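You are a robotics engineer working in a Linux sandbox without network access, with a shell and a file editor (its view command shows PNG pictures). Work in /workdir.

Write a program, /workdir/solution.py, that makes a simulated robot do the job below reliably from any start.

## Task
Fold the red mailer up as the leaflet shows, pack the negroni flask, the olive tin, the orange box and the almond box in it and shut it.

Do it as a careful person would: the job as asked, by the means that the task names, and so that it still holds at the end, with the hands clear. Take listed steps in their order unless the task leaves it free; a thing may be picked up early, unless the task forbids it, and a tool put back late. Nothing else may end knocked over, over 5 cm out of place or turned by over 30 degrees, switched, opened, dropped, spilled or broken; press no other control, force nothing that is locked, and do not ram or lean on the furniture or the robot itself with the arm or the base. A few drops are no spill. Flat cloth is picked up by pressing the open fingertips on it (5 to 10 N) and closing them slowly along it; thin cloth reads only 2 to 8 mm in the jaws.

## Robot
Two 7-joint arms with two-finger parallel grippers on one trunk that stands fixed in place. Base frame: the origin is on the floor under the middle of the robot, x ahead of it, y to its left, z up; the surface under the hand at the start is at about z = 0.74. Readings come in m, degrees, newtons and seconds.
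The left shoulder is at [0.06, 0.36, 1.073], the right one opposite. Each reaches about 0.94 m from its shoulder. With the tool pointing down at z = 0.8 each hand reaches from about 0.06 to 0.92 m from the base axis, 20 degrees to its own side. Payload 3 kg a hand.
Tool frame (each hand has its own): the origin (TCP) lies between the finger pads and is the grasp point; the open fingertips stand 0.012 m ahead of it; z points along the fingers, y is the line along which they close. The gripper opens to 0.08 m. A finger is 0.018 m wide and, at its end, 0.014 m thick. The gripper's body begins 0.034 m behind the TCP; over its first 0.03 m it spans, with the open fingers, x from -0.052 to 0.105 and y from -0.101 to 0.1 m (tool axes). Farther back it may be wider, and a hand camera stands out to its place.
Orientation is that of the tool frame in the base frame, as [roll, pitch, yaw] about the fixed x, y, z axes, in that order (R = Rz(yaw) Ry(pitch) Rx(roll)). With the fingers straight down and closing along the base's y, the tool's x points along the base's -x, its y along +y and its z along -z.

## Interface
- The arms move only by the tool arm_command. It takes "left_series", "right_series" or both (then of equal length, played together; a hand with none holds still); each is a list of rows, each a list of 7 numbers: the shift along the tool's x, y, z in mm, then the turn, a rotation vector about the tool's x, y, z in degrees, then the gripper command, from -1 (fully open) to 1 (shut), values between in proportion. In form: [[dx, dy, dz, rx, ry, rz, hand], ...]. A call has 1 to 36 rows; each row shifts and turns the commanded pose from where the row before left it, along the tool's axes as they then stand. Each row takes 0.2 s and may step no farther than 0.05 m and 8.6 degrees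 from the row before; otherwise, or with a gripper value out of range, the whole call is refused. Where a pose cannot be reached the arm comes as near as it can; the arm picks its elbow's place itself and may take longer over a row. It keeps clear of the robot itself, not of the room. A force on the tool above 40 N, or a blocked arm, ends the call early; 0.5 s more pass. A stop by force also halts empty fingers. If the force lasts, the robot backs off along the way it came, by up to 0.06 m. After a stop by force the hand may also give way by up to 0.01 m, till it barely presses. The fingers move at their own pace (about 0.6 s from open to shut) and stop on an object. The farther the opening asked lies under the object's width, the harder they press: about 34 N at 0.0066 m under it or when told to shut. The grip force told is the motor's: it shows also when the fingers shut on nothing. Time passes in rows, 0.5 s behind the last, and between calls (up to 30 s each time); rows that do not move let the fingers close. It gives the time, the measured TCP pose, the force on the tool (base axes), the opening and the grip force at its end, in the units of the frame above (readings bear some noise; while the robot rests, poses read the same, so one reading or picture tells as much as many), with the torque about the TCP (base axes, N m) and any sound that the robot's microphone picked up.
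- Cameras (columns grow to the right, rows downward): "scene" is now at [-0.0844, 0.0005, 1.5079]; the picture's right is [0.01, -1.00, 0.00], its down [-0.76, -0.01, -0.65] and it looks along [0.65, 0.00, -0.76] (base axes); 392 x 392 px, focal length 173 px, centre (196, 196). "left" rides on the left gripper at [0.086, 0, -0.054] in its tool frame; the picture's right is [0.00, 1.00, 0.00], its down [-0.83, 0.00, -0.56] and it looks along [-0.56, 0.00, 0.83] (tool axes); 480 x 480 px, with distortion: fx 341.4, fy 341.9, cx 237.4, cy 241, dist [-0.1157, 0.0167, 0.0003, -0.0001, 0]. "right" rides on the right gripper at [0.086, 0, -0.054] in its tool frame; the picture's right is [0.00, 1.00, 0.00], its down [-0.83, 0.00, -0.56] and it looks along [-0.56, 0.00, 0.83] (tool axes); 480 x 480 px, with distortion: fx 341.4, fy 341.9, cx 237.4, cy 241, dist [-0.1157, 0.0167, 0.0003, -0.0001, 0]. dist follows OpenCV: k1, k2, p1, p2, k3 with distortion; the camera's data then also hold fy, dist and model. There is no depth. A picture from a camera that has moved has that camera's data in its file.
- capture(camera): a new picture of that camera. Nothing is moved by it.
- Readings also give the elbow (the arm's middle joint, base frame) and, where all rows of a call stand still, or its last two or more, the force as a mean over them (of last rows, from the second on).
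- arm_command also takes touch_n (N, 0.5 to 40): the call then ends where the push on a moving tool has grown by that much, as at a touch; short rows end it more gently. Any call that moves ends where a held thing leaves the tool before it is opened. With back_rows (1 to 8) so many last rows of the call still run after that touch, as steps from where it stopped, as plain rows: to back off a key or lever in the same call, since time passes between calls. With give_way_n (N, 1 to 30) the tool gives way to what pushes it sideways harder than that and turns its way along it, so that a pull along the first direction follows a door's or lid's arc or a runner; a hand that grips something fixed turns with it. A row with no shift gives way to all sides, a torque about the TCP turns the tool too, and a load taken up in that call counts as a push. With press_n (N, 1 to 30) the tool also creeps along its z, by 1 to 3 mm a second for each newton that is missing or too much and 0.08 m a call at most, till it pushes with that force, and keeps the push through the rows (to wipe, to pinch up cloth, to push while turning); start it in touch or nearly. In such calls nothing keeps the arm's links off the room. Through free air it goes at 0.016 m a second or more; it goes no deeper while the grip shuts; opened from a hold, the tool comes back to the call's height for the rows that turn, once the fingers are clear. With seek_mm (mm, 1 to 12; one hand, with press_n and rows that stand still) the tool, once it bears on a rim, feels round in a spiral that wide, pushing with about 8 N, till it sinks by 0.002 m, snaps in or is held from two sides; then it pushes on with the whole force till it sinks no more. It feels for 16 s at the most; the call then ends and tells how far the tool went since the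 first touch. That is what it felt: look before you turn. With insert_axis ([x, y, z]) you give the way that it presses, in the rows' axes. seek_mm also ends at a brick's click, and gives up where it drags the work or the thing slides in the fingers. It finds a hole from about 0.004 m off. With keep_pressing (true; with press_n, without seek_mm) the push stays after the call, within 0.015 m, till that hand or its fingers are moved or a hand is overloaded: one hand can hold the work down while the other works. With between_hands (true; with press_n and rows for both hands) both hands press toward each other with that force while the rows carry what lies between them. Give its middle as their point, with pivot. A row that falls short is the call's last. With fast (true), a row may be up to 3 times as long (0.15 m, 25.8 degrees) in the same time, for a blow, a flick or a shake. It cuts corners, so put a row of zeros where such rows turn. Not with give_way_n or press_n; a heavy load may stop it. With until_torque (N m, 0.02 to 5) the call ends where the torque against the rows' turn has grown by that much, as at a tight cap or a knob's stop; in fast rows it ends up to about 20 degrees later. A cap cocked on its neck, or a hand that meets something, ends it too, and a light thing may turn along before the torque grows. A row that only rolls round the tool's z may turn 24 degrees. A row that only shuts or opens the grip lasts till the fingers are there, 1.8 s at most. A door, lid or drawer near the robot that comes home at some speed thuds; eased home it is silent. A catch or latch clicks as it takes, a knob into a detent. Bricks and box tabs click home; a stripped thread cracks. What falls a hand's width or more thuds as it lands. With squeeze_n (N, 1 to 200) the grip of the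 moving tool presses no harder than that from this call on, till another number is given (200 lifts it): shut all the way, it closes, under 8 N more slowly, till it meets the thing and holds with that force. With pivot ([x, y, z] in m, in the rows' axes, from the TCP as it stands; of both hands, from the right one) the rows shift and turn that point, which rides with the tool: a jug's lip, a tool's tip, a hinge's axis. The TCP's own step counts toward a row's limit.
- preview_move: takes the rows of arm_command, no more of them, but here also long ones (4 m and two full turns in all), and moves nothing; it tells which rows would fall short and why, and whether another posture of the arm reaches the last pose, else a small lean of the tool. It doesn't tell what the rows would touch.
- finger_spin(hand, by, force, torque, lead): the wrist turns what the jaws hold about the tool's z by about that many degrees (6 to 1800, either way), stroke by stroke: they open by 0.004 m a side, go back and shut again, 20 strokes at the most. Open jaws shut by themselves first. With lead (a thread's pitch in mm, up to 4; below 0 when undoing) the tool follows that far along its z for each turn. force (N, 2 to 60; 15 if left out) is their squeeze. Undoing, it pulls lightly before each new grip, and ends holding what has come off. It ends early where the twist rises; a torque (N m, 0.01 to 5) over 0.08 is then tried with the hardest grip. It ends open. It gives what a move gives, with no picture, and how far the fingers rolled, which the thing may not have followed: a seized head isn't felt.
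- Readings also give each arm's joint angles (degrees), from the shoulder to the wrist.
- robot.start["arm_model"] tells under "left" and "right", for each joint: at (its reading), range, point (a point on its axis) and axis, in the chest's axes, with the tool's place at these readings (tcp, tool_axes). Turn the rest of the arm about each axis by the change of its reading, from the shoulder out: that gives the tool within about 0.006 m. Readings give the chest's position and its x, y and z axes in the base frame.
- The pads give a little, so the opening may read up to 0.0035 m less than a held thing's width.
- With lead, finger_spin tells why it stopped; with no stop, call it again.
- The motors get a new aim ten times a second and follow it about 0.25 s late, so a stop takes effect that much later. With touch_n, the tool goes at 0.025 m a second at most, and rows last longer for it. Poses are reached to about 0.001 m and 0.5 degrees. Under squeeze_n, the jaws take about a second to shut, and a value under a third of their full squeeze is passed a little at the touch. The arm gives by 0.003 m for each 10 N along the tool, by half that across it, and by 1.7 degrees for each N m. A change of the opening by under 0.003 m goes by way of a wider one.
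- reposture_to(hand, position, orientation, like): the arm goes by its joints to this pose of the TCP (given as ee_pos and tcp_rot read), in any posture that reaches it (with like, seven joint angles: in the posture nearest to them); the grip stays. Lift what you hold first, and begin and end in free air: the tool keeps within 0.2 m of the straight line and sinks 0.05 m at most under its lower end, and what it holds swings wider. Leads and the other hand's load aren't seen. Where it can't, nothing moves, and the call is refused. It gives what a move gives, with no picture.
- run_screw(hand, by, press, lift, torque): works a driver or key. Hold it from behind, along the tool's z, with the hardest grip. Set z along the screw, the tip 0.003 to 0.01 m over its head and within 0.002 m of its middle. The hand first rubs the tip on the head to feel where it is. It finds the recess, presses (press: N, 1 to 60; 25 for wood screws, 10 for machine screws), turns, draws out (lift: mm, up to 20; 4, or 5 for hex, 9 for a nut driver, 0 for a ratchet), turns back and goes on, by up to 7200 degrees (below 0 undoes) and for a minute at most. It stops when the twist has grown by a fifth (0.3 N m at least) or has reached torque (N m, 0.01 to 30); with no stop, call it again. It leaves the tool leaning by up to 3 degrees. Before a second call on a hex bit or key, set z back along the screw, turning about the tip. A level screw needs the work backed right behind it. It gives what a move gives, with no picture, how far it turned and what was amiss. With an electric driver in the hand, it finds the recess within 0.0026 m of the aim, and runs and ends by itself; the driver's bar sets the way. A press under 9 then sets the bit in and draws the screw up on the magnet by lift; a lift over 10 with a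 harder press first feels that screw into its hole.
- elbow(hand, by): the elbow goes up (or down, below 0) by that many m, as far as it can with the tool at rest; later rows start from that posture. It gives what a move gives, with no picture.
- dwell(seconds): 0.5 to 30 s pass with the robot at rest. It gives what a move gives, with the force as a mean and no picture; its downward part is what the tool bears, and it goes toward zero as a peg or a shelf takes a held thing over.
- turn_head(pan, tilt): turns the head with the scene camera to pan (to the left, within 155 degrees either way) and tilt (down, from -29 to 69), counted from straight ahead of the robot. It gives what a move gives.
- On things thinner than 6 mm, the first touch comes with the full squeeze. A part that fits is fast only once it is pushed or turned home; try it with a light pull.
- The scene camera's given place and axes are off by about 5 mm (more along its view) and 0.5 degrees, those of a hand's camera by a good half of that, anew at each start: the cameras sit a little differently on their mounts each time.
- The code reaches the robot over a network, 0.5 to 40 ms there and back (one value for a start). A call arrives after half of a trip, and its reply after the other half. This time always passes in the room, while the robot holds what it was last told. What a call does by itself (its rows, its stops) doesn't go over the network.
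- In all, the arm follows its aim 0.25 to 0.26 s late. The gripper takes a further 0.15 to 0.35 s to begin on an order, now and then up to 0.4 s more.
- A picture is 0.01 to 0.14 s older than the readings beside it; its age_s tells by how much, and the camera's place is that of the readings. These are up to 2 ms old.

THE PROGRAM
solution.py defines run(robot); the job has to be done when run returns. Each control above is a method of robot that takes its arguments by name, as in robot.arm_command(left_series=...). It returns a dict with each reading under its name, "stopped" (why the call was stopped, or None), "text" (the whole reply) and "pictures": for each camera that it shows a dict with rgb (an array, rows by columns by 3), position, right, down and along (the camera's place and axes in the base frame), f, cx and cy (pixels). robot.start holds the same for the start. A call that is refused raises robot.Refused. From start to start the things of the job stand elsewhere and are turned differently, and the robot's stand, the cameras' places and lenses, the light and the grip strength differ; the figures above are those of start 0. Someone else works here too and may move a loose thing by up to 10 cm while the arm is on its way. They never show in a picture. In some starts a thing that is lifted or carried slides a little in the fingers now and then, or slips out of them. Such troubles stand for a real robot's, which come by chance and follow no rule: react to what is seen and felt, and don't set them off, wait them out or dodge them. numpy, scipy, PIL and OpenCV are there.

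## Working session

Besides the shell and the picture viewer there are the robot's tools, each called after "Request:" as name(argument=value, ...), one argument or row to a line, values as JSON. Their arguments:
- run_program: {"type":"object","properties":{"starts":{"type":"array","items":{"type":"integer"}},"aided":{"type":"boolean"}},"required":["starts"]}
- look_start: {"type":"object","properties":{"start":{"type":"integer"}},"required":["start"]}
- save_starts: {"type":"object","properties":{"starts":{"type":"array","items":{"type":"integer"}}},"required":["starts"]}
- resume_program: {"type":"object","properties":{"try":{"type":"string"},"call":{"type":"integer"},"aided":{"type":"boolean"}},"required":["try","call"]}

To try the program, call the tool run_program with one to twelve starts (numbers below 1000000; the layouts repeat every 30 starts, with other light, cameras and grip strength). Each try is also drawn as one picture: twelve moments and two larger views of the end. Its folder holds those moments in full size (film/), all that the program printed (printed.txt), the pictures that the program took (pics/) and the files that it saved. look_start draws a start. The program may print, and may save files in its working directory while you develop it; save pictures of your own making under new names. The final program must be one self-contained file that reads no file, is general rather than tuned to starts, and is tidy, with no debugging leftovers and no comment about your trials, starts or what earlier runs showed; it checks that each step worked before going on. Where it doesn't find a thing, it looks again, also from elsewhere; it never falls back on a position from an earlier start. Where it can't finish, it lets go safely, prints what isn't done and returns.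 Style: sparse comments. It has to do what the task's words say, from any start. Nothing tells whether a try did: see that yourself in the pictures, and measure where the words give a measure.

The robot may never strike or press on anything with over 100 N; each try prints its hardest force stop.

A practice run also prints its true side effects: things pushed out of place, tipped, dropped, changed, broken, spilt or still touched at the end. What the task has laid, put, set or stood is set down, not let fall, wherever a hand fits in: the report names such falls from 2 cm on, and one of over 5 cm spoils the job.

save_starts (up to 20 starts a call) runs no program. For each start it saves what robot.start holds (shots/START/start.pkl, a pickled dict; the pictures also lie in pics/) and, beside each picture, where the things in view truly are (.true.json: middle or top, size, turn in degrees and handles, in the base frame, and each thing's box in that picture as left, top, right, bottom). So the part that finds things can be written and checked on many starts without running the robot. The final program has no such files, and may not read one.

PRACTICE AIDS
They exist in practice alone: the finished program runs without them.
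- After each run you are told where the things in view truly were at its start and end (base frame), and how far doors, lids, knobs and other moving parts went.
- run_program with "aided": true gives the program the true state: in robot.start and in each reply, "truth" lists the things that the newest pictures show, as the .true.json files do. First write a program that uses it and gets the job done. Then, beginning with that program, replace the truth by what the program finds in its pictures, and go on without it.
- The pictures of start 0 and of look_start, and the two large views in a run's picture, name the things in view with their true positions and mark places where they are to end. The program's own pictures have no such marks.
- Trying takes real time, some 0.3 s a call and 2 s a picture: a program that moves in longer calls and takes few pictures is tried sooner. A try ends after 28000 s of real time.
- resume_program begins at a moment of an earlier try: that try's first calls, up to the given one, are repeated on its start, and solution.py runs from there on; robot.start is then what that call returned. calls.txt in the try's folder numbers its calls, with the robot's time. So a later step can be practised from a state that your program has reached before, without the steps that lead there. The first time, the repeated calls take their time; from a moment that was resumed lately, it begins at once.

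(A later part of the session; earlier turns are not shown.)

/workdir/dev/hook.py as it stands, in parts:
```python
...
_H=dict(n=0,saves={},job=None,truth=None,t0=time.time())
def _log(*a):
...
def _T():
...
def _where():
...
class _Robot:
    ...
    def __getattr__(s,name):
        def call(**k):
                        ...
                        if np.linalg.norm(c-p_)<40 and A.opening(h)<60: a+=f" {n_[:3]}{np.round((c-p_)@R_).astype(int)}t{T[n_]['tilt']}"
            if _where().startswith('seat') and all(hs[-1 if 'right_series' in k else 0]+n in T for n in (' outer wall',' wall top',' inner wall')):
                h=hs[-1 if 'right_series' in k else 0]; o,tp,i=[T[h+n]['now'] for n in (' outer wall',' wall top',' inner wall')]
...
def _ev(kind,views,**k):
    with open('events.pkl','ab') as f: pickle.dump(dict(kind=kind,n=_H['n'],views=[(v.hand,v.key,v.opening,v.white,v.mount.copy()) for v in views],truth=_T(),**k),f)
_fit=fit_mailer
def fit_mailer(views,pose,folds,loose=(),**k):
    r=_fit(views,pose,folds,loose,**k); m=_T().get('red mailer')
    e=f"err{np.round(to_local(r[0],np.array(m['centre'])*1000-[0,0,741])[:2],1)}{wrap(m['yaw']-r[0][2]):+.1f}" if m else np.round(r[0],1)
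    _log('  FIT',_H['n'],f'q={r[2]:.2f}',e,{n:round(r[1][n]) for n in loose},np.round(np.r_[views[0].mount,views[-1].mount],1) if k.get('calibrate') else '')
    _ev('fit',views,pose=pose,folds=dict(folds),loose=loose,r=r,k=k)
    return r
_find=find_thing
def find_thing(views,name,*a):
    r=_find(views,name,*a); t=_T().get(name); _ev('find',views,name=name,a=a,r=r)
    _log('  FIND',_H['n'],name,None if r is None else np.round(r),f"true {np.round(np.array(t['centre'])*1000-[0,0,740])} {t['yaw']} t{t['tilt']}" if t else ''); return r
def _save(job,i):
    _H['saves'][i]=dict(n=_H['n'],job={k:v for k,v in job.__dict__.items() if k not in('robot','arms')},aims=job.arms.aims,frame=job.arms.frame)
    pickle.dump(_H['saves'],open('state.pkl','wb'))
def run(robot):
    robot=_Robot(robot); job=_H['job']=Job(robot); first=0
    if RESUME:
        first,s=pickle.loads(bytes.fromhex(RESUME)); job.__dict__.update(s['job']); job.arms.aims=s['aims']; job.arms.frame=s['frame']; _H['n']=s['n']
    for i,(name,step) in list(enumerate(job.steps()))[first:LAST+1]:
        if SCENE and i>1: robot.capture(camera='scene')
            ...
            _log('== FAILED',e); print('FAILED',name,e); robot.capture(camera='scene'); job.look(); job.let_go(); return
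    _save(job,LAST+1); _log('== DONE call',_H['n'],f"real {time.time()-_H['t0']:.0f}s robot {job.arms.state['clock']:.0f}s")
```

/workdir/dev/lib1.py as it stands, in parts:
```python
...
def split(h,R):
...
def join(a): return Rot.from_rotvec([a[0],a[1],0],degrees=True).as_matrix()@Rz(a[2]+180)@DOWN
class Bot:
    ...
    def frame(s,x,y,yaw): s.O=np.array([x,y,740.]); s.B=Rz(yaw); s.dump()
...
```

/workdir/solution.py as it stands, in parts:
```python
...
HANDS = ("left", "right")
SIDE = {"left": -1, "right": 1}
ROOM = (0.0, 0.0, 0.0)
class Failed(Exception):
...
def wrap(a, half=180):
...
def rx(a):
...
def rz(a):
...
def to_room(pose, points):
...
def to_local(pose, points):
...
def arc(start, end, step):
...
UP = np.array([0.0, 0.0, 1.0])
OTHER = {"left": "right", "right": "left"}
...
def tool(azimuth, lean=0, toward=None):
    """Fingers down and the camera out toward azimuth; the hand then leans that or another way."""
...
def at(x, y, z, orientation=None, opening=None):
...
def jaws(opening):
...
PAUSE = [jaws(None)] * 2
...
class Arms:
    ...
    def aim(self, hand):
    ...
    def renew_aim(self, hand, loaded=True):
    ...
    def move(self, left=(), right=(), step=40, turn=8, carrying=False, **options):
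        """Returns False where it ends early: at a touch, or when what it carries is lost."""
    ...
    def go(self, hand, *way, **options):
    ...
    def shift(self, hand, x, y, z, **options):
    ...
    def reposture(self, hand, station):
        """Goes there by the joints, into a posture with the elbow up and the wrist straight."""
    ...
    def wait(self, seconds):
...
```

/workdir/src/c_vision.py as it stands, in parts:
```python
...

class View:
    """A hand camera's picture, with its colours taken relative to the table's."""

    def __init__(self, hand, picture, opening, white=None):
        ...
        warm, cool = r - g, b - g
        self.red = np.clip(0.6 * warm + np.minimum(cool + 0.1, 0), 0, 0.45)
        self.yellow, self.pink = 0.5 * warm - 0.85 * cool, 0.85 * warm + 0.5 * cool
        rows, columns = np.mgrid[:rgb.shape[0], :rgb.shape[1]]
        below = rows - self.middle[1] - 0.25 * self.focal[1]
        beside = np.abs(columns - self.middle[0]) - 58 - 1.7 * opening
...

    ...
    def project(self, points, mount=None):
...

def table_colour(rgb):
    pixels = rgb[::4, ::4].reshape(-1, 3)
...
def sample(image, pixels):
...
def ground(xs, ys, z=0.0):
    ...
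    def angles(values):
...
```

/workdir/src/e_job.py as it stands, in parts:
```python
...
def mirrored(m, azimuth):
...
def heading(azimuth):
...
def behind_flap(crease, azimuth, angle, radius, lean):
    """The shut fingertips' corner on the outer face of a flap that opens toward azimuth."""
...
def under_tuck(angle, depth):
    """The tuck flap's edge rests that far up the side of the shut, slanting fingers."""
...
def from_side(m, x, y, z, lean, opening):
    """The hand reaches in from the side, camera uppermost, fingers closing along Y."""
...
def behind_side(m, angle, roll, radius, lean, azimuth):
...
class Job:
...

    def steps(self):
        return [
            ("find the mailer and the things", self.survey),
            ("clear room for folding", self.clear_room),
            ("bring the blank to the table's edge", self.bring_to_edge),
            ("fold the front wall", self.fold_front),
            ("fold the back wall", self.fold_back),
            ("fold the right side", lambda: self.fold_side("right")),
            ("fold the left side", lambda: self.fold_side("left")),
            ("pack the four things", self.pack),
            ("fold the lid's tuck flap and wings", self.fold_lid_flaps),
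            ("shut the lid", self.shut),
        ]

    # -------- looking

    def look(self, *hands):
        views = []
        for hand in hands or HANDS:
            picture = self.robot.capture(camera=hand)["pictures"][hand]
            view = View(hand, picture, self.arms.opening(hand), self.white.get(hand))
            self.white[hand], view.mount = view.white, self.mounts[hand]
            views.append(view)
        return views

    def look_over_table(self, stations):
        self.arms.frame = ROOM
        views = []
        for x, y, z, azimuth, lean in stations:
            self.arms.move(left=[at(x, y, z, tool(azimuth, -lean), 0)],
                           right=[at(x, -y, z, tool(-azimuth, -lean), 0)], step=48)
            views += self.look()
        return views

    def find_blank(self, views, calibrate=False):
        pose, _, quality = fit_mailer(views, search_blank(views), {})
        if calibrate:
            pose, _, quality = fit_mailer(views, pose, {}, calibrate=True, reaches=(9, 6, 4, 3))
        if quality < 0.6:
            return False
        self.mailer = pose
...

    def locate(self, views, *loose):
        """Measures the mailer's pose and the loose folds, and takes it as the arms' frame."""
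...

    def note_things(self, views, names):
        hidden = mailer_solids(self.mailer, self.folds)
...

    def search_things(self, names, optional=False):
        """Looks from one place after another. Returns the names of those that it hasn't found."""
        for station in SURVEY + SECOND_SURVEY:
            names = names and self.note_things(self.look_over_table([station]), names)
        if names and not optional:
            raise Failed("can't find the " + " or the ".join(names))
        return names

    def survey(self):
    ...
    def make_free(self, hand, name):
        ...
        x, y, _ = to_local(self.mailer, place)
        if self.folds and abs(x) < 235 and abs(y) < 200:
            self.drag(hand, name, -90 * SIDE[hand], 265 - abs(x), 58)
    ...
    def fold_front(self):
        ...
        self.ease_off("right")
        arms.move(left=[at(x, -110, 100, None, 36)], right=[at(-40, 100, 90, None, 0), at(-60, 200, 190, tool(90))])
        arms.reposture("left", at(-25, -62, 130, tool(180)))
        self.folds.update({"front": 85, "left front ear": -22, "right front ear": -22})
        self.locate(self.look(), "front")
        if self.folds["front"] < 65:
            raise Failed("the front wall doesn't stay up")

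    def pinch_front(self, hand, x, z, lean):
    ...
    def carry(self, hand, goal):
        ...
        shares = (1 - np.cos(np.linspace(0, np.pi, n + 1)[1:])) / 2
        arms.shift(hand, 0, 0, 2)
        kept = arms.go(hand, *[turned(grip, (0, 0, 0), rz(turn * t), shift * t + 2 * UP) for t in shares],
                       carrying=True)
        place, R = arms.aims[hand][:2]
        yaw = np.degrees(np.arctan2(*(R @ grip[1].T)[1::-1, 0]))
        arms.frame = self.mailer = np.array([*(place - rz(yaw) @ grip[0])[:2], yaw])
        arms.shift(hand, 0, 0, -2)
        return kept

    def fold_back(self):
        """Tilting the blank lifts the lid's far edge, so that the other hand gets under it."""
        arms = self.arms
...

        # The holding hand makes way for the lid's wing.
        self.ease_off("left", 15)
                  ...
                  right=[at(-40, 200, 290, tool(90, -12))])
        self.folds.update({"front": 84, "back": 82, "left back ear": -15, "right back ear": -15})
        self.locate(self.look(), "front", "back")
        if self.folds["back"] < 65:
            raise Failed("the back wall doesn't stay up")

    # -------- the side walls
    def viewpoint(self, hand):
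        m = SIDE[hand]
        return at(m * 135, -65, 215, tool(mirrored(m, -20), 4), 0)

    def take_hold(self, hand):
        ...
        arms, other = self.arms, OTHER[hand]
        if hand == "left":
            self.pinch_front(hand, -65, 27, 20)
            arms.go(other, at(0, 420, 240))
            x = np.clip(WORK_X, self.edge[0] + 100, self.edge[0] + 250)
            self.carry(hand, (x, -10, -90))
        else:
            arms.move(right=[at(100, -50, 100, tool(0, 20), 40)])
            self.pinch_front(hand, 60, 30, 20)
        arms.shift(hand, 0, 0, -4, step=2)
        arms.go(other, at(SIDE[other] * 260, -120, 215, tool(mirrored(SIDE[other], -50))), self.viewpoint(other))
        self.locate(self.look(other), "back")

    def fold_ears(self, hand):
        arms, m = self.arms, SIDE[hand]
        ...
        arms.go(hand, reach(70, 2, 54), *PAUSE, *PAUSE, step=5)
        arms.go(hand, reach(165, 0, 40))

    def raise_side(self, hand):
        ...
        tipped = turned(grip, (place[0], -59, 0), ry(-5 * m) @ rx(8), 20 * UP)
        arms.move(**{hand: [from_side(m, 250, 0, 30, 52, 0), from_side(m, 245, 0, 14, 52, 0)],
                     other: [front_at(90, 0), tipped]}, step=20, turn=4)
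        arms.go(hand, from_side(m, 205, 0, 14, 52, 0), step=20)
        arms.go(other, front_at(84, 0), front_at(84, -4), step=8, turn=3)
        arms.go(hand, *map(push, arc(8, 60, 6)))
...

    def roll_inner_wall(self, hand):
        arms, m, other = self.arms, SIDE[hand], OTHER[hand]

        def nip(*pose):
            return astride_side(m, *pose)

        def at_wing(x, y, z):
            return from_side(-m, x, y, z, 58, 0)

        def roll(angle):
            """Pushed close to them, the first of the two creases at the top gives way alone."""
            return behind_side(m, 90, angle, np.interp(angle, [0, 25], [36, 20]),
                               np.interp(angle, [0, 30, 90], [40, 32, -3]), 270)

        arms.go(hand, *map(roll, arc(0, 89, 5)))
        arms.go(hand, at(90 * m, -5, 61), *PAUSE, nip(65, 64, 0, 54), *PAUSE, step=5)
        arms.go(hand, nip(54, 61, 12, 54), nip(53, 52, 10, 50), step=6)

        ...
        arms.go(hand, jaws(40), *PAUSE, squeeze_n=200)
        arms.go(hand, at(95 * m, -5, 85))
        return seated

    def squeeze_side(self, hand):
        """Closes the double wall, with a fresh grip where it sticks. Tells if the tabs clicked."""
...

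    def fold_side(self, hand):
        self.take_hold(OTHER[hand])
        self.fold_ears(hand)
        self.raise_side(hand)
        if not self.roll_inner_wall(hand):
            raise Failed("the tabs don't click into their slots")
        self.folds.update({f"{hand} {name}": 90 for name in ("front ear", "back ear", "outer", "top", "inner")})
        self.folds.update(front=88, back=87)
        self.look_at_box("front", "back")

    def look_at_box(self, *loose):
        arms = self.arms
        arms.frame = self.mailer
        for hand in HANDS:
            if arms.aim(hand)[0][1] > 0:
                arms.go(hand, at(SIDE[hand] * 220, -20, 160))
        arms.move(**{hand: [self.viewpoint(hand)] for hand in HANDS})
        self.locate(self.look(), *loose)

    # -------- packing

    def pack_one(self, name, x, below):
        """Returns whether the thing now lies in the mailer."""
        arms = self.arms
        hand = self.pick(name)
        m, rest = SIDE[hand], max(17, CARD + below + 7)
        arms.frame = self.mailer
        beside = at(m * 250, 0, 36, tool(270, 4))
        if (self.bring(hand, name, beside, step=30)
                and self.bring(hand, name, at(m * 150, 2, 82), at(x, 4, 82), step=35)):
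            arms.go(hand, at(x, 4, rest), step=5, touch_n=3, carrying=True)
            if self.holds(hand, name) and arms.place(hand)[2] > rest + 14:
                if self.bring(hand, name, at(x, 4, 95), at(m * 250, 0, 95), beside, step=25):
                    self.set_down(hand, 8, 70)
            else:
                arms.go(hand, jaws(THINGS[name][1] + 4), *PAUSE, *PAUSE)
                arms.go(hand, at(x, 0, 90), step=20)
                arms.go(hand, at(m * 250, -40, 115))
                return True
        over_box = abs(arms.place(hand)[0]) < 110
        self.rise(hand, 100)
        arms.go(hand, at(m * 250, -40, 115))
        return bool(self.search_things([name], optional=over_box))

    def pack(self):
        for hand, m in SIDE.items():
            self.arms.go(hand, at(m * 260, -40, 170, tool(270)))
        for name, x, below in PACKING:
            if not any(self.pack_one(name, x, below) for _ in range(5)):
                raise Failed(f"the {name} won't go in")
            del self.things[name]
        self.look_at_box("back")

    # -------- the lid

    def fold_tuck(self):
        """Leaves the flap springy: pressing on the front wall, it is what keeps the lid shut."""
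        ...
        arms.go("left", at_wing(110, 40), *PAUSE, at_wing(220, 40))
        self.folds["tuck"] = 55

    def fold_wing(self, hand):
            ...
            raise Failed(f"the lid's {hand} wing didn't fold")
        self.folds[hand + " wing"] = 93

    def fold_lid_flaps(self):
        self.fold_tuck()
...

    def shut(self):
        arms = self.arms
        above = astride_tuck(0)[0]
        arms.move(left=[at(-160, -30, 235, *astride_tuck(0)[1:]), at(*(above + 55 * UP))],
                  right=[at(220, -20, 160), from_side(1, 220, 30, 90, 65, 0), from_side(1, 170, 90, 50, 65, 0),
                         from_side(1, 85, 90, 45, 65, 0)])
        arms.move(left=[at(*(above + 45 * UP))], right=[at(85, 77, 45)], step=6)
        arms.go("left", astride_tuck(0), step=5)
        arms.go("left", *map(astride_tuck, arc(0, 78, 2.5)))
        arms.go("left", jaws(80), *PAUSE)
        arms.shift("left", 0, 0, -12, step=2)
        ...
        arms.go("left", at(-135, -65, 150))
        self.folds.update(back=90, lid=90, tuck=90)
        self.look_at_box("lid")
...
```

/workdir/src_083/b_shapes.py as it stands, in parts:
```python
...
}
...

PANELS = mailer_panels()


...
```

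```bash
cd /workdir && cp -r src src_091 && python3 - <<'EOF'
import re
def sub(s,a,b,n=1):
    assert s.count(a)>=1,(a,)
    assert n is None or s.count(a)==n,(a,s.count(a))
    return s.replace(a,b)
def between(s,a,b): return s[s.index(a):s.index(b,s.index(a))]

p='src/c_vision.py'; s=open(p).read()
s=sub(s,"        self.red = np.clip(0.6 * warm + np.minimum(cool + 0.1, 0), 0, 0.45)\n",
"""        red = np.clip(0.6 * warm + np.minimum(cool + 0.1, 0), 0, 0.45)
        # Closing bridges the card's tan cut edges.
        self.red = cv2.morphologyEx(red, cv2.MORPH_CLOSE, cv2.getStructuringElement(cv2.MORPH_ELLIPSE, (7, 7)))
""")
s=sub(s,"def table_colour(rgb):","""def seen_packed(view, mailer, name):
    \"\"\"Whether enough of the thing's colour shows on the floor of the open mailer.\"\"\"
    pixels = view.project(to_room(mailer, ground(np.arange(-84, 85, 2), np.arange(-46, 53, 2), 30)))
    tints = np.stack([sample(view.yellow, pixels), sample(view.pink, pixels)], -1)
    nearest = np.linalg.norm(tints[..., None, :] - list(TINTS_INSIDE.values()), axis=-1).argmin(-1)
    return 4 * (nearest == list(TINTS_INSIDE).index(name)).sum() > 600


def table_colour(rgb):""")
s=sub(s,"class View:","""# yellow and pink, as they look inside the mailer
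TINTS_INSIDE = {"card": (0.45, 0.7), "negroni flask": (0.15, 0.12), "olive tin": (0.45, -0.42),
                "orange box": (1.55, -0.3), "almond box": (-0.55, 0.05)}


class View:""")
blk=between(s,"def seen_packed","def table_colour"); s=s.replace(blk,"")+"\n\n"+blk.rstrip()+"\n"
s=s.rstrip('\n')+"\n\n\n"
open(p,'w').write(s)

p='src/b_shapes.py'; s=open(p).read()
s=sub(s,"PANELS = mailer_panels()\n",'''def fold_states():
    """For each fold the angle from which it counts as made, and the states that a go at it can leave."""
    def states(names, *rows):
        return [dict(zip(names, row)) for row in rows]

    folds = {
        "front": (65, states(("front", "left front ear", "right front ear"), (0, 0, 0), (40, 0, 0), (85, -24, -24))),
        "back": (65, states(("back", "left back ear", "right back ear"), (0, 0, 0), (40, 0, 0), (82, -12, -12))),
        "tuck": (35, states(("tuck",), (0,), (55,))),
        "lid": (85, states(("lid", "tuck"), (0, 55), (35, 60), (65, 95), (90, 90))),
    }
    for hand in HANDS:
        side = [f"{hand} {name}" for name in ("front ear", "back ear", "outer", "top", "inner")]
        ears = [(front, back, 0, 0, 0) for front in (-22, 80) for back in (-10, 80)]
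        folds[hand + " ears"] = (55, states(side[:2], *ears))
        folds[hand + " outer"] = (80, states(side, *ears, (80, 80, 48, 0, 0), (82, 82, 50, 45, 65), (90, 90, 90, 81, 98)))
        folds[hand + " wing"] = (75, states((hand + " wing",), (0,), (50,), (93,)))
    return folds


PANELS = mailer_panels()
FOLDS = fold_states()
''')
open(p,'w').write(s)

p='src/e_job.py'; s=open(p).read()
s=s.replace(between(s,"    def steps(self):","    # -------- looking"),'''    def steps(self):
        """What is done, how, and which fold it makes."""
        return [
            ("find the mailer and the things", self.survey, None),
            ("clear room for folding", self.clear_room, None),
            ("bring the blank to the table's edge", self.bring_to_edge, None),
            ("fold the front wall", self.fold_front, "front"),
            ("fold the back wall", self.fold_back, "back"),
            ("fold the right side", lambda: self.fold_side("right"), "right outer"),
            ("fold the left side", lambda: self.fold_side("left"), "left outer"),
            ("pack the four things", self.pack, None),
            ("fold the lid's tuck flap", self.fold_tuck, "tuck"),
            ("fold the lid's right wing", lambda: self.fold_wing("right"), "right wing"),
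            ("fold the lid's left wing", lambda: self.fold_wing("left"), "left wing"),
            ("shut the lid", self.shut, "lid"),
        ]

    def made(self, fold):
        return fold is not None and self.folds.get(fold, 0) >= FOLDS[fold][0]

    def carry_out(self, action, fold):
        for goes_left in (2, 1, 0):
            try:
                action()
                if fold and not self.made(fold):
                    raise Failed(f"the {fold} panel doesn't stay folded")
                return
            except (Failed, self.robot.Refused) as error:
                self.let_go()
                if not goes_left or self.mailer is None:
                    raise
                print(f"Looking again, since {error}.")
            self.take_stock(fold)
            if self.made(fold):
                return

    def let_go(self):
        arms = self.arms
        arms.frame = ROOM
        for hand in HANDS:
            try:
                arms.renew_aim(hand)
                if arms.aims[hand][2] == 0 and arms.opening(hand) > 1.2:
                    if any(self.holds(hand, name) for name in self.things):
                        self.set_down(hand, 8, arms.opening(hand) + 8)
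                    arms.go(hand, jaws(min(80, arms.opening(hand) + 24)), *PAUSE)
                place, R = arms.aim(hand)
                arms.go(hand, at(*(place - 80 * R[:, 2])), step=10)
                self.rise(hand, 270)
            except (Failed, self.robot.Refused) as error:
                print(f"The {hand} hand could not back off: {error}")

    def take_stock(self, fold):
        x, y, z, azimuth, lean = SURVEY[0]
        for hand, m in SIDE.items():
            self.arms.reposture(hand, at(x, -m * y, z, tool(azimuth, -lean)))
        self.locate(self.look_over_table(SURVEY[1::-1]), fold, *({"front", "back"} & set(self.folds) - {fold}))

''')
s=s.replace(between(s,"    def locate(self","    def note_things"),'''    def locate(self, views, fold, *loose):
        """Measures the mailer's pose, the state of the fold and the loose angles. Takes it as the arms' frame."""
        def fit(pose, state):
            return *fit_mailer(views, pose, {**self.folds, **state}, (*loose, *state)), state

        states, fits = FOLDS[fold][1] if fold else [{}], []
        for ring, turns in ((0, [0]), (22, [0]), (50, [-10, 10]), (90, [-10, 10])):
            fits += [fit(np.add(self.mailer, ring * heading(way) + turn * UP), state)
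                     for way in range(0, 360, 60 if ring else 360) for turn in turns for state in states]
            rough = max(fits, key=lambda found: found[2])[0]
            pose, folds, quality, _ = max((fit(rough, state) for state in states), key=lambda found: found[2])
            if quality > 0.58:
                break
        if quality < 0.5:
            raise Failed("the mailer doesn't look as it should")
        self.arms.frame = self.mailer = pose
        self.folds = folds

''')
s=sub(s,"if self.folds and abs(x) < 235","if self.made(\"front\") and abs(x) < 235")
s=sub(s,"""        arms.move(left=[at(x, -110, 100, None, 36)], right=[at(-40, 100, 90, None, 0), at(-60, 200, 190, tool(90))])
        arms.reposture("left", at(-25, -62, 130, tool(180)))
        self.folds.update({"front": 85, "left front ear": -22, "right front ear": -22})
        self.locate(self.look(), "front")
        if self.folds["front"] < 65:
            raise Failed("the front wall doesn't stay up")
""","""        arms.move(left=[at(x, -110, 100, None, 36), at(x, -110, 135)],
                  right=[at(-40, 100, 90, None, 0), at(-60, 200, 190, tool(90))])
        arms.reposture("left", at(-25, -62, 150, tool(180)))
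        self.locate(self.look(), "front")
""")
s=s.replace(between(s,"        arms.shift(hand, 0, 0, 2)\n","    def fold_back"),'''        arms.shift(hand, 0, 0, 2)
        try:
            arms.go(hand, *[turned(grip, (0, 0, 0), rz(turn * t), shift * t + 2 * UP) for t in shares], carrying=True)
        finally:
            place, R = arms.aims[hand][:2]
            yaw = np.degrees(np.arctan2(*(R @ grip[1].T)[1::-1, 0]))
            arms.frame = self.mailer = np.array([*(place - rz(yaw) @ grip[0])[:2], yaw])
        self.check_pinch(hand)
        arms.shift(hand, 0, 0, -2)

''')
s=s.replace(between(s,"    def fold_back(self):","        # The holding hand makes way"),'''    def get_under_tuck(self):
        """Tilting the blank lifts the lid's far edge, so that the other hand gets under it."""
        arms = self.arms
        self.pinch_front("left", -25, 27, 0)
        arms.go("right", at(-60, 240, 160, tool(90), 0))
        self.carry("left", (max(to_room(self.edge, (47, 150, 0))[0], 425), 150, 180))
        grip, under = arms.aim("left"), under_tuck(20, 24)

        def tilted(angle, y, z):
            return turned(grip, (0, -59, 0), rx(angle), (0, y, z))

        arms.move(left=[tilted(0, 0, 30), tilted(43, -8, 115)],
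                  right=[at(*(under[0] + [0, 50, 40]), *under[1:]), at(*(under[0] + [0, 50, 0]))])
        arms.wait(0.7)
        self.check_pinch("left")
        arms.go("right", under)
        arms.go("left", tilted(36, -10, 75), tilted(15, -8, 40), tilted(0, -1, 1), step=20, turn=4)
        self.unpinch("left")

    def fold_back(self):
        arms, start = self.arms, self.folds.get("back", 0)

        def push_tuck(angle):
            """The finger slips outward meanwhile: pushed inward, the lid's crease would buckle."""
            return behind_flap((-40, 50), 90, angle, 203 + angle / 8, np.interp(angle, [35, 70], [55, 77]))

        def push_wall(angle):
            return behind_flap((-30, 50), 90, angle, np.interp(angle, [69, 90, 112], [125, 86, 53]),
                               np.interp(angle, [69, 125, 140], [77, 23, 18]))

        if start < 22:
            self.get_under_tuck()
        else:
            place, R, _ = under_tuck(20, 24)
            arms.go("right", at(*(place + [0, 50, 170]), R, 0), at(*(place + [0, 50, 0])), at(*place))
        arms.go("left", at(-151, -22, 90, tool(180, 32), 30))
        self.hold_flat("left", -151, -22, 180, 32, 30, 20)
        arms.go("right", *[under_tuck(a, 26 - a / 8) for a in arc(20, 35, 3)])
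        arms.go("right", *map(push_tuck, arc(35, 75, 3)))
        arms.go("right", push_tuck(69), push_wall(69), step=15)
        arms.go("right", *map(push_wall, arc(69, 142, 4)))

''')
s=sub(s,"""        self.folds.update({"front": 84, "back": 82, "left back ear": -15, "right back ear": -15})
        self.locate(self.look(), "front", "back")
        if self.folds["back"] < 65:
            raise Failed("the back wall doesn't stay up")
""","""        self.folds["front"] = 84
        self.locate(self.look(), "back", "front")
""")
s=sub(s,"at(m * 135, -65, 215,","at(m * 135, -100, 215,")
s=s.replace(between(s,"        if hand == \"left\":\n            self.pinch_front(hand, -65","    def fold_ears"),'''        if hand == "left":
            self.pinch_front(hand, -65, 27, 20)
            arms.go(other, at(*to_local(self.mailer, (430, -270, 240))))
            self.carry(hand, (np.clip(WORK_X, self.edge[0] + 100, self.edge[0] + 250), -10, -90))
        else:
            arms.go(hand, at(100, -50, 100, tool(0, 20), 40))
            self.pinch_front(hand, 60, 30, 20)
        arms.shift(hand, 0, 0, -4, step=2)
        arms.go(other, at(SIDE[other] * 260, -120, 215, tool(mirrored(SIDE[other], -50))), self.viewpoint(other))
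        self.locate(self.look(other), None, "back")

''')
s=sub(s,"""        arms.go(hand, reach(165, 0, 40))
""","""        arms.go(hand, reach(165, 0, 40), from_side(m, 230, 0, 90, 61, 0), self.viewpoint(hand))
        self.locate(self.look(hand), hand + " ears", "back")
        if min(self.folds[hand + " front ear"], self.folds[hand + " back ear"]) < FOLDS[hand + " ears"][0]:
            raise Failed(f"the {hand} ears don't stay in")
""")
s=sub(s,"""        arms.move(**{hand: [from_side(m, 250, 0, 30, 52, 0), from_side(m, 245, 0, 14, 52, 0)],
                     other: [front_at(90, 0), tipped]}, step=20, turn=4)
        arms.go(hand, from_side(m, 205, 0, 14, 52, 0), step=20)
""","""        arms.go(hand, from_side(m, 250, 0, 90, 52, 0))
        arms.move(**{hand: [from_side(m, 250, 0, 30, 52, 0), from_side(m, 245, 0, 14, 52, 0)],
                     other: [front_at(90, 0), tipped]}, step=20, turn=4)
        self.check_pinch(other)
        arms.go(hand, from_side(m, 205, 0, 14, 52, 0), step=20)
""")
s=s.replace(between(s,"    def roll_inner_wall","        arms.go(hand, nip(54, 61"),'''    def roll_inner_wall(self, hand):
        """Pushed close to them, the first of the two creases at the top gives way alone."""
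        arms, m = self.arms, SIDE[hand]
        arms.go(hand, *[behind_side(m, 90, angle, np.interp(angle, [0, 25], [36, 20]),
                                    np.interp(angle, [0, 30, 90], [40, 32, -3]), 270) for angle in arc(0, 89, 5)])
        arms.go(hand, at(90 * m, -5, 61), *PAUSE, astride_side(m, 65, 64, 0, 54), *PAUSE, step=5)

    def close_side(self, hand):
        arms, m, other = self.arms, SIDE[hand], OTHER[hand]

        def nip(*pose):
            return astride_side(m, *pose)

        def at_wing(x, y, z):
            return from_side(-m, x, y, z, 58, 0)

''')
s=sub(s,"""        arms.go(hand, at(95 * m, -5, 85))
        return seated
""","""        arms.go(hand, at(95 * m, -5, 85))
        if not seated:
            raise Failed("the tabs don't click into their slots")
""")
s=s.replace(between(s,"    def fold_side(self","    # -------- packing"),'''    def fold_side(self, hand):
        m = SIDE[hand]
        outer, top, inner = (self.folds.get(f"{hand} {name}", 0) for name in ("outer", "top", "inner"))
        self.take_hold(OTHER[hand])
        if outer < 20:
            self.fold_ears(hand)
        if top + inner < 70:
            self.raise_side(hand)
            self.roll_inner_wall(hand)
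        else:
            self.arms.go(hand, astride_side(m, 72, 110, 12, 80))
            self.arms.go(hand, astride_side(m, 72, 62, 12, 80), astride_side(m, 58, 62, 12, 66), step=6)
        self.close_side(hand)
        self.folds.update(FOLDS[hand + " outer"][1][-1], front=88, back=87)
        self.look_at_box(None, "front", "back")

    def look_at_box(self, fold, *loose):
        arms = self.arms
        arms.frame = self.mailer
        for hand in HANDS:
            if arms.aim(hand)[0][1] > 0:
                arms.go(hand, at(SIDE[hand] * 220, -20, 160))
        arms.move(**{hand: [self.viewpoint(hand)] for hand in HANDS})
        self.locate(self.look(), fold, *loose)

''')
s=s.replace(between(s,"    def pack_one","    # -------- the lid"),'''    def pack_one(self, name, x, below):
        """Returns whether the thing is then seen in the mailer."""
        arms = self.arms
        hand = self.pick(name)
        m, rest = SIDE[hand], max(17, CARD + below + 7)
        arms.frame = self.mailer
        beside = at(m * 250, 0, 36, tool(270, 4))
        if (self.bring(hand, name, beside, step=30)
                and self.bring(hand, name, at(m * 150, 2, 82), at(x, 4, 82), step=35)):
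            arms.go(hand, at(x, 4, rest), step=5, touch_n=3, carrying=True)
            if self.holds(hand, name) and arms.place(hand)[2] > rest + 14:
                if self.bring(hand, name, at(x, 4, 95), at(m * 250, 0, 95), beside, step=25):
                    self.set_down(hand, 8, 70)
            else:
                arms.go(hand, jaws(THINGS[name][1] + 4), *PAUSE, *PAUSE)
                arms.go(hand, at(x, 0, 90), step=20)
        self.rise(hand, 90)
        arms.go(hand, at(x, -25, 150, tool(270), 50))
        packed = seen_packed(self.look(hand)[0], self.mailer, name)
        arms.go(hand, at(m * 250, -40, 130))
        if not packed:
            self.search_things([name])
        return packed

    def pack(self):
        self.arms.frame = self.mailer
        for hand, m in SIDE.items():
            self.arms.go(hand, at(m * 260, -40, 170, tool(270)))
        for name, x, below in PACKING:
            if name in self.things and not any(self.pack_one(name, x, below) for _ in range(4)):
                raise Failed(f"the {name} won't go in")
            self.things.pop(name, None)
        self.look_at_box(None, "back")

''')
s=sub(s,'''        self.folds["tuck"] = 55
''','''        self.look_at_box("tuck", "back")
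''')
s=sub(s,'''        self.folds[hand + " wing"] = 93
''','''        self.folds[hand + " wing"] = 93
        self.look_at_box(None, "back")
''')
s=s.replace(between(s,"    def fold_lid_flaps","    def shut"),"")
s=s.replace(between(s,"    def shut(self):",'        arms.go("left", jaws(80)'),'''    def shut(self):
        arms, start = self.arms, np.clip(self.folds.get("lid", 0), 0, 70)
        place, R, opening = astride_tuck(start)
        arms.move(left=[at(-160, -30, 235, R, opening), at(*(place + 55 * UP))],
                  right=[at(220, -20, 160), from_side(1, 220, 30, 90, 65, 0), from_side(1, 170, 90, 50, 65, 0),
                         from_side(1, 85, 90, 45, 65, 0)])
        arms.move(left=[at(*(place + 45 * UP))], right=[at(85, 77, 45)], step=6)
        arms.go("left", at(*place), step=5)
        arms.go("left", *map(astride_tuck, arc(start, 78, 2.5)))
''')
s=s.replace(s[s.index("        self.folds.update(back=90, lid=90, tuck=90)"):],'''        if not home:
            raise Failed("the lid won't go down")
        self.folds["back"] = 90
        self.look_at_box("lid")


def run(robot):
    job = Job(robot)
    steps = job.steps()
    for i, (_, action, fold) in enumerate(steps):
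        try:
            job.carry_out(action, fold)
        except (Failed, robot.Refused) as error:
            print(f"Stopped, since {error}. Not done: {'; '.join(step[0] for step in steps[i:])}.")
            return
    print("The mailer is folded, packed and shut.")
''')
s=sub(s,'''    def search_things(self, names, optional=False):
        """Looks from one place after another. Returns the names of those that it hasn't found."""
''','''    def search_things(self, names):
''')
s=sub(s,'''        if names and not optional:
            raise Failed("can't find the " + " or the ".join(names))
        return names
''','''        if names:
            raise Failed("the " + " and the ".join(names) + " can't be found")
''')
open(p,'w').write(s)

p='dev/hook.py'; s=open(p).read()
s=s.replace(s[s.index("    for i,(name,step) in list"):s.index("    _save(job,LAST+1)")],'''    _lg=Job.let_go
    def lg(self):
        _log('== LET GO',repr(sys.exc_info()[1])); robot.capture(camera='scene'); _lg(self)
    Job.let_go=lg
    for i,(name,step,fold) in list(enumerate(job.steps()))[first:LAST+1]:
        if SCENE and i>1: robot.capture(camera='scene')
        _save(job,i); _log('== STEP',i,name,'call',_H['n'],f"real {time.time()-_H['t0']:.0f}s robot {job.arms.state['clock']:.0f}s")
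        try: job.carry_out(step,fold)
        except (Failed,robot.Refused) as e:
            _log('== FAILED',e); print('FAILED',name,e); robot.capture(camera='scene'); job.look(); return
''')
s=s.replace(s[s.index("_fit=fit_mailer"):s.index("_find=find_thing")],'''_fit=fit_mailer
def _err(pose):
    m=_T().get('red mailer')
    return f"err{np.round(to_local(pose,np.array(m['centre'])*1000-[0,0,741])[:2],1)}{wrap(m['yaw']-pose[2]):+.1f}" if m else np.round(pose,1)
def fit_mailer(views,pose,folds,loose=(),**k):
    r=_fit(views,pose,folds,loose,**k)
    if _H.get('qs') is not None: _H['qs'].append(round(100*r[2])); return r
    _log('  FIT',_H['n'],f'q={r[2]:.2f}',_err(r[0]),np.round(np.r_[views[0].mount,views[-1].mount],1) if k.get('calibrate') else '')
    _ev('fit',views,pose=pose,folds=dict(folds),loose=loose,r=r,k=k)
    return r
_loc=Job.locate
def _locate(self,views,fold,*loose):
    _H['qs']=[]; _ev('loc',views,pose=self.mailer,folds=dict(self.folds),fold=fold,loose=loose); n=len(FOLDS[fold][1]) if fold else 1
    try: _loc(self,views,fold,*loose)
    finally:
        names=[*loose,*(FOLDS[fold][1][0] if fold else [])]; ab=lambda n:''.join(w[0] for w in n.split())
        _log('  LOC',_H['n'],fold,_H['qs'][-n:],f"n={len(_H['qs'])//n}",_err(self.mailer),' '.join(f"{ab(k)}={self.folds.get(k,0):.0f}" for k in names)); _H['qs']=None
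Job.locate=_locate
''')
s=s.replace("if _where().startswith('seat') and","if _where().startswith('seatX') and")
open(p,'w').write(s)
EOF
dev/b && python3 -m pyflakes solution.py 2>/dev/null | head; grep -n 'Failed(' src/*.py | cut -c1-140
```

```text
src/a_head.py:21:class Failed(Exception):
src/d_arms.py:141:                    raise Failed(stopped)
src/d_arms.py:149:                raise Failed(f"the {hand} hand fell short of its aim")
src/d_arms.py:173:            raise Failed(self.state["stopped"])
src/e_job.py:116:                    raise Failed(f"the {fold} panel doesn't stay folded")
src/e_job.py:193:            raise Failed("the mailer doesn't look as it should")
src/e_job.py:207:            raise Failed("the " + " and the ".join(names) + " can't be found")
src/e_job.py:218:        raise Failed("can't find the blank or the table's edge")
src/e_job.py:278:        raise Failed(f"can't get hold of the {name}")
src/e_job.py:307:        raise Failed(f"there is no room to put the {name} aside")
src/e_job.py:329:        raise Failed("things keep lying in the way")
src/e_job.py:344:            raise Failed("can't find the blank")
src/e_job.py:406:        raise Failed("the blank won't slide into place")
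src/e_job.py:460:            raise Failed("the front wall isn't between the fingers")
src/e_job.py:575:            raise Failed(f"the {hand} ears don't stay in")
src/e_job.py:635:            raise Failed("the tabs don't click into their slots")
src/e_job.py:718:                raise Failed(f"the {name} won't go in")
src/e_job.py:767:            raise Failed(f"the lid's {hand} wing didn't fold")
src/e_job.py:788:            raise Failed("the lid won't go down")
```

```bash
cd /workdir && wc -l src/*.py && cat src/a_head.py src/b_shapes.py
```

```text
   64 src/a_head.py
   94 src/b_shapes.py
  293 src/c_vision.py
  185 src/d_arms.py
  802 src/e_job.py
 1438 total
"""Folds the red mailer, packs the four things in it and shuts it.

Lengths are in mm, angles in degrees, heights count from the table top. A hand's
place is the point midway between its fingertips. A pose on the table is (x, y, yaw).
The mailer's own frame lies in the middle of its base, with Y toward the lid.
"""
import itertools
import re

import cv2
import numpy as np
from scipy.optimize import least_squares
from scipy.spatial.transform import Rotation

TABLE_Z = 740.0
HANDS = ("left", "right")
SIDE = {"left": -1, "right": 1}
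ROOM = (0.0, 0.0, 0.0)


class Failed(Exception):
    pass


def sind(a):
    return np.sin(np.radians(a))


def cosd(a):
    return np.cos(np.radians(a))


def wrap(a, half=180):
    return (a + half) % (2 * half) - half


def turning(vector):
    return Rotation.from_rotvec(np.radians(vector)).as_matrix()


def rx(a):
    return turning([a, 0, 0])


def ry(a):
    return turning([0, a, 0])


def rz(a):
    return turning([0, 0, a])


def to_room(pose, points):
    return np.asarray(points, float) @ rz(pose[2]).T + [pose[0], pose[1], 0]


def to_local(pose, points):
    return (np.asarray(points, float) - [pose[0], pose[1], 0]) @ rz(pose[2])


def arc(start, end, step):
    return np.linspace(start, end, int(abs(end - start) / step) + 2)[1:]


# ---------------------------------------------------------------- shapes

CARD = 3.0
MIDDLE = np.array([0.0, 55.0, 0.0])  # of the flat blank

# length, width, height
THINGS = {
    "negroni flask": (95, 44, 19),
    "olive tin": (70, 46, 19),
    "orange box": (70, 46, 18),
    "almond box": (68, 44, 20),
}


def rectangle(x0, x1, y0, y1):
    return [(x0, y0), (x1, y0), (x1, y1), (x0, y1)]


def mailer_panels():
    """name: (parent, a point of the crease, the way it extends from there, outline)"""
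    tuck = [(81.5, 232), (81.5, 263), (79, 273), (71.5, 280.3), (61.5, 283)]
    ear = [(95, 62), (148.6, 62), (148.6, 99), (125, 113.5), (95, 113.5)]
    wing = [(87, 119.5), (100, 123.7), (110, 131.3), (120, 142.7), (128, 154), (135.5, 168),
            (135.5, 207), (87, 224)]
    panels = {
        "base": (None, None, None, rectangle(-98.3, 98.3, -59, 59)),
        "front": ("base", (0, -59), (0, -1), rectangle(-95, 95, -117, -59)),
        "back": ("base", (0, 59), (0, 1), rectangle(-95, 95, 59, 117.7)),
        "lid": ("back", (0, 117.7), (0, 1), rectangle(-87, 87, 117.7, 232)),
        "tuck": ("lid", (0, 232), (0, 1), tuck + [(-x, y) for x, y in tuck[::-1]]),
    }
    for hand, m in SIDE.items():
        for name, parent, crease, outline in (
            ("front ear", "front", 95, [(x, -y) for x, y in ear]),
            ("back ear", "back", 95, ear),
            ("wing", "lid", 87, wing),
            ("outer", "base", 98.3, rectangle(98.3, 157.5, -59, 59)),
            ("top", hand + " outer", 157.5, rectangle(157.5, 164, -56, 56)),
            ("inner", hand + " top", 164, [(164, -56), (219.5, -52), (219.5, 52), (164, 56)]),
        ):
            panels[f"{hand} {name}"] = (parent, (m * crease, 0), (m, 0),
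                                        [(m * x, y) for x, y in outline])
    return panels


def fold_states():
    """For each fold the angle from which it counts as made, and the states that a go at it can leave."""
    def states(names, *rows):
        return [dict(zip(names, row)) for row in rows]

    folds = {
        "front": (65, states(("front", "left front ear", "right front ear"), (0, 0, 0), (40, 0, 0), (85, -24, -24))),
        "back": (65, states(("back", "left back ear", "right back ear"), (0, 0, 0), (40, 0, 0), (82, -12, -12))),
        "tuck": (35, states(("tuck",), (0,), (55,))),
        "lid": (85, states(("lid", "tuck"), (0, 55), (35, 60), (65, 95), (90, 90))),
    }
    for hand in HANDS:
        side = [f"{hand} {name}" for name in ("front ear", "back ear", "outer", "top", "inner")]
        ears = [(front, back, 0, 0, 0) for front in (-22, 80) for back in (-10, 80)]
        folds[hand + " ears"] = (55, states(side[:2], *ears))
        folds[hand + " outer"] = (80, states(side, *ears, (80, 80, 48, 0, 0), (82, 82, 50, 45, 65), (90, 90, 90, 81, 98)))
        folds[hand + " wing"] = (75, states((hand + " wing",), (0,), (50,), (93,)))
    return folds


PANELS = mailer_panels()
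FOLDS = fold_states()


def prism(outline, z0, z1):
    return np.array([(x, y, z) for z in (z0, z1) for x, y in outline], float)


def mailer_solids(pose, folds):
    placed, solids = {None: (rz(pose[2]), np.array([pose[0], pose[1], 0]))}, []
    for name, (parent, crease, way, outline) in PANELS.items():
        R, t = placed[parent]
        if folds.get(name):
            Q = turning(np.array([way[1], -way[0], 0]) * folds[name])
            c = np.array([*crease, CARD / 2])
            R, t = R @ Q, t + R @ (c - Q @ c)
        placed[name] = R, t
        solids.append(prism(outline, 0, CARD) @ R.T + t)
    return solids


def thing_corners(name):
    length, width, height = THINGS[name]
    if name != "negroni flask":
        return prism(rectangle(-length / 2, length / 2, -width / 2, width / 2), 0, height)
    return np.vstack([prism(rectangle(-length / 2, 27, -width / 2, width / 2), 2, height - 2),
                      prism(rectangle(35, length / 2, -7, 7), 5, height - 5)])
```

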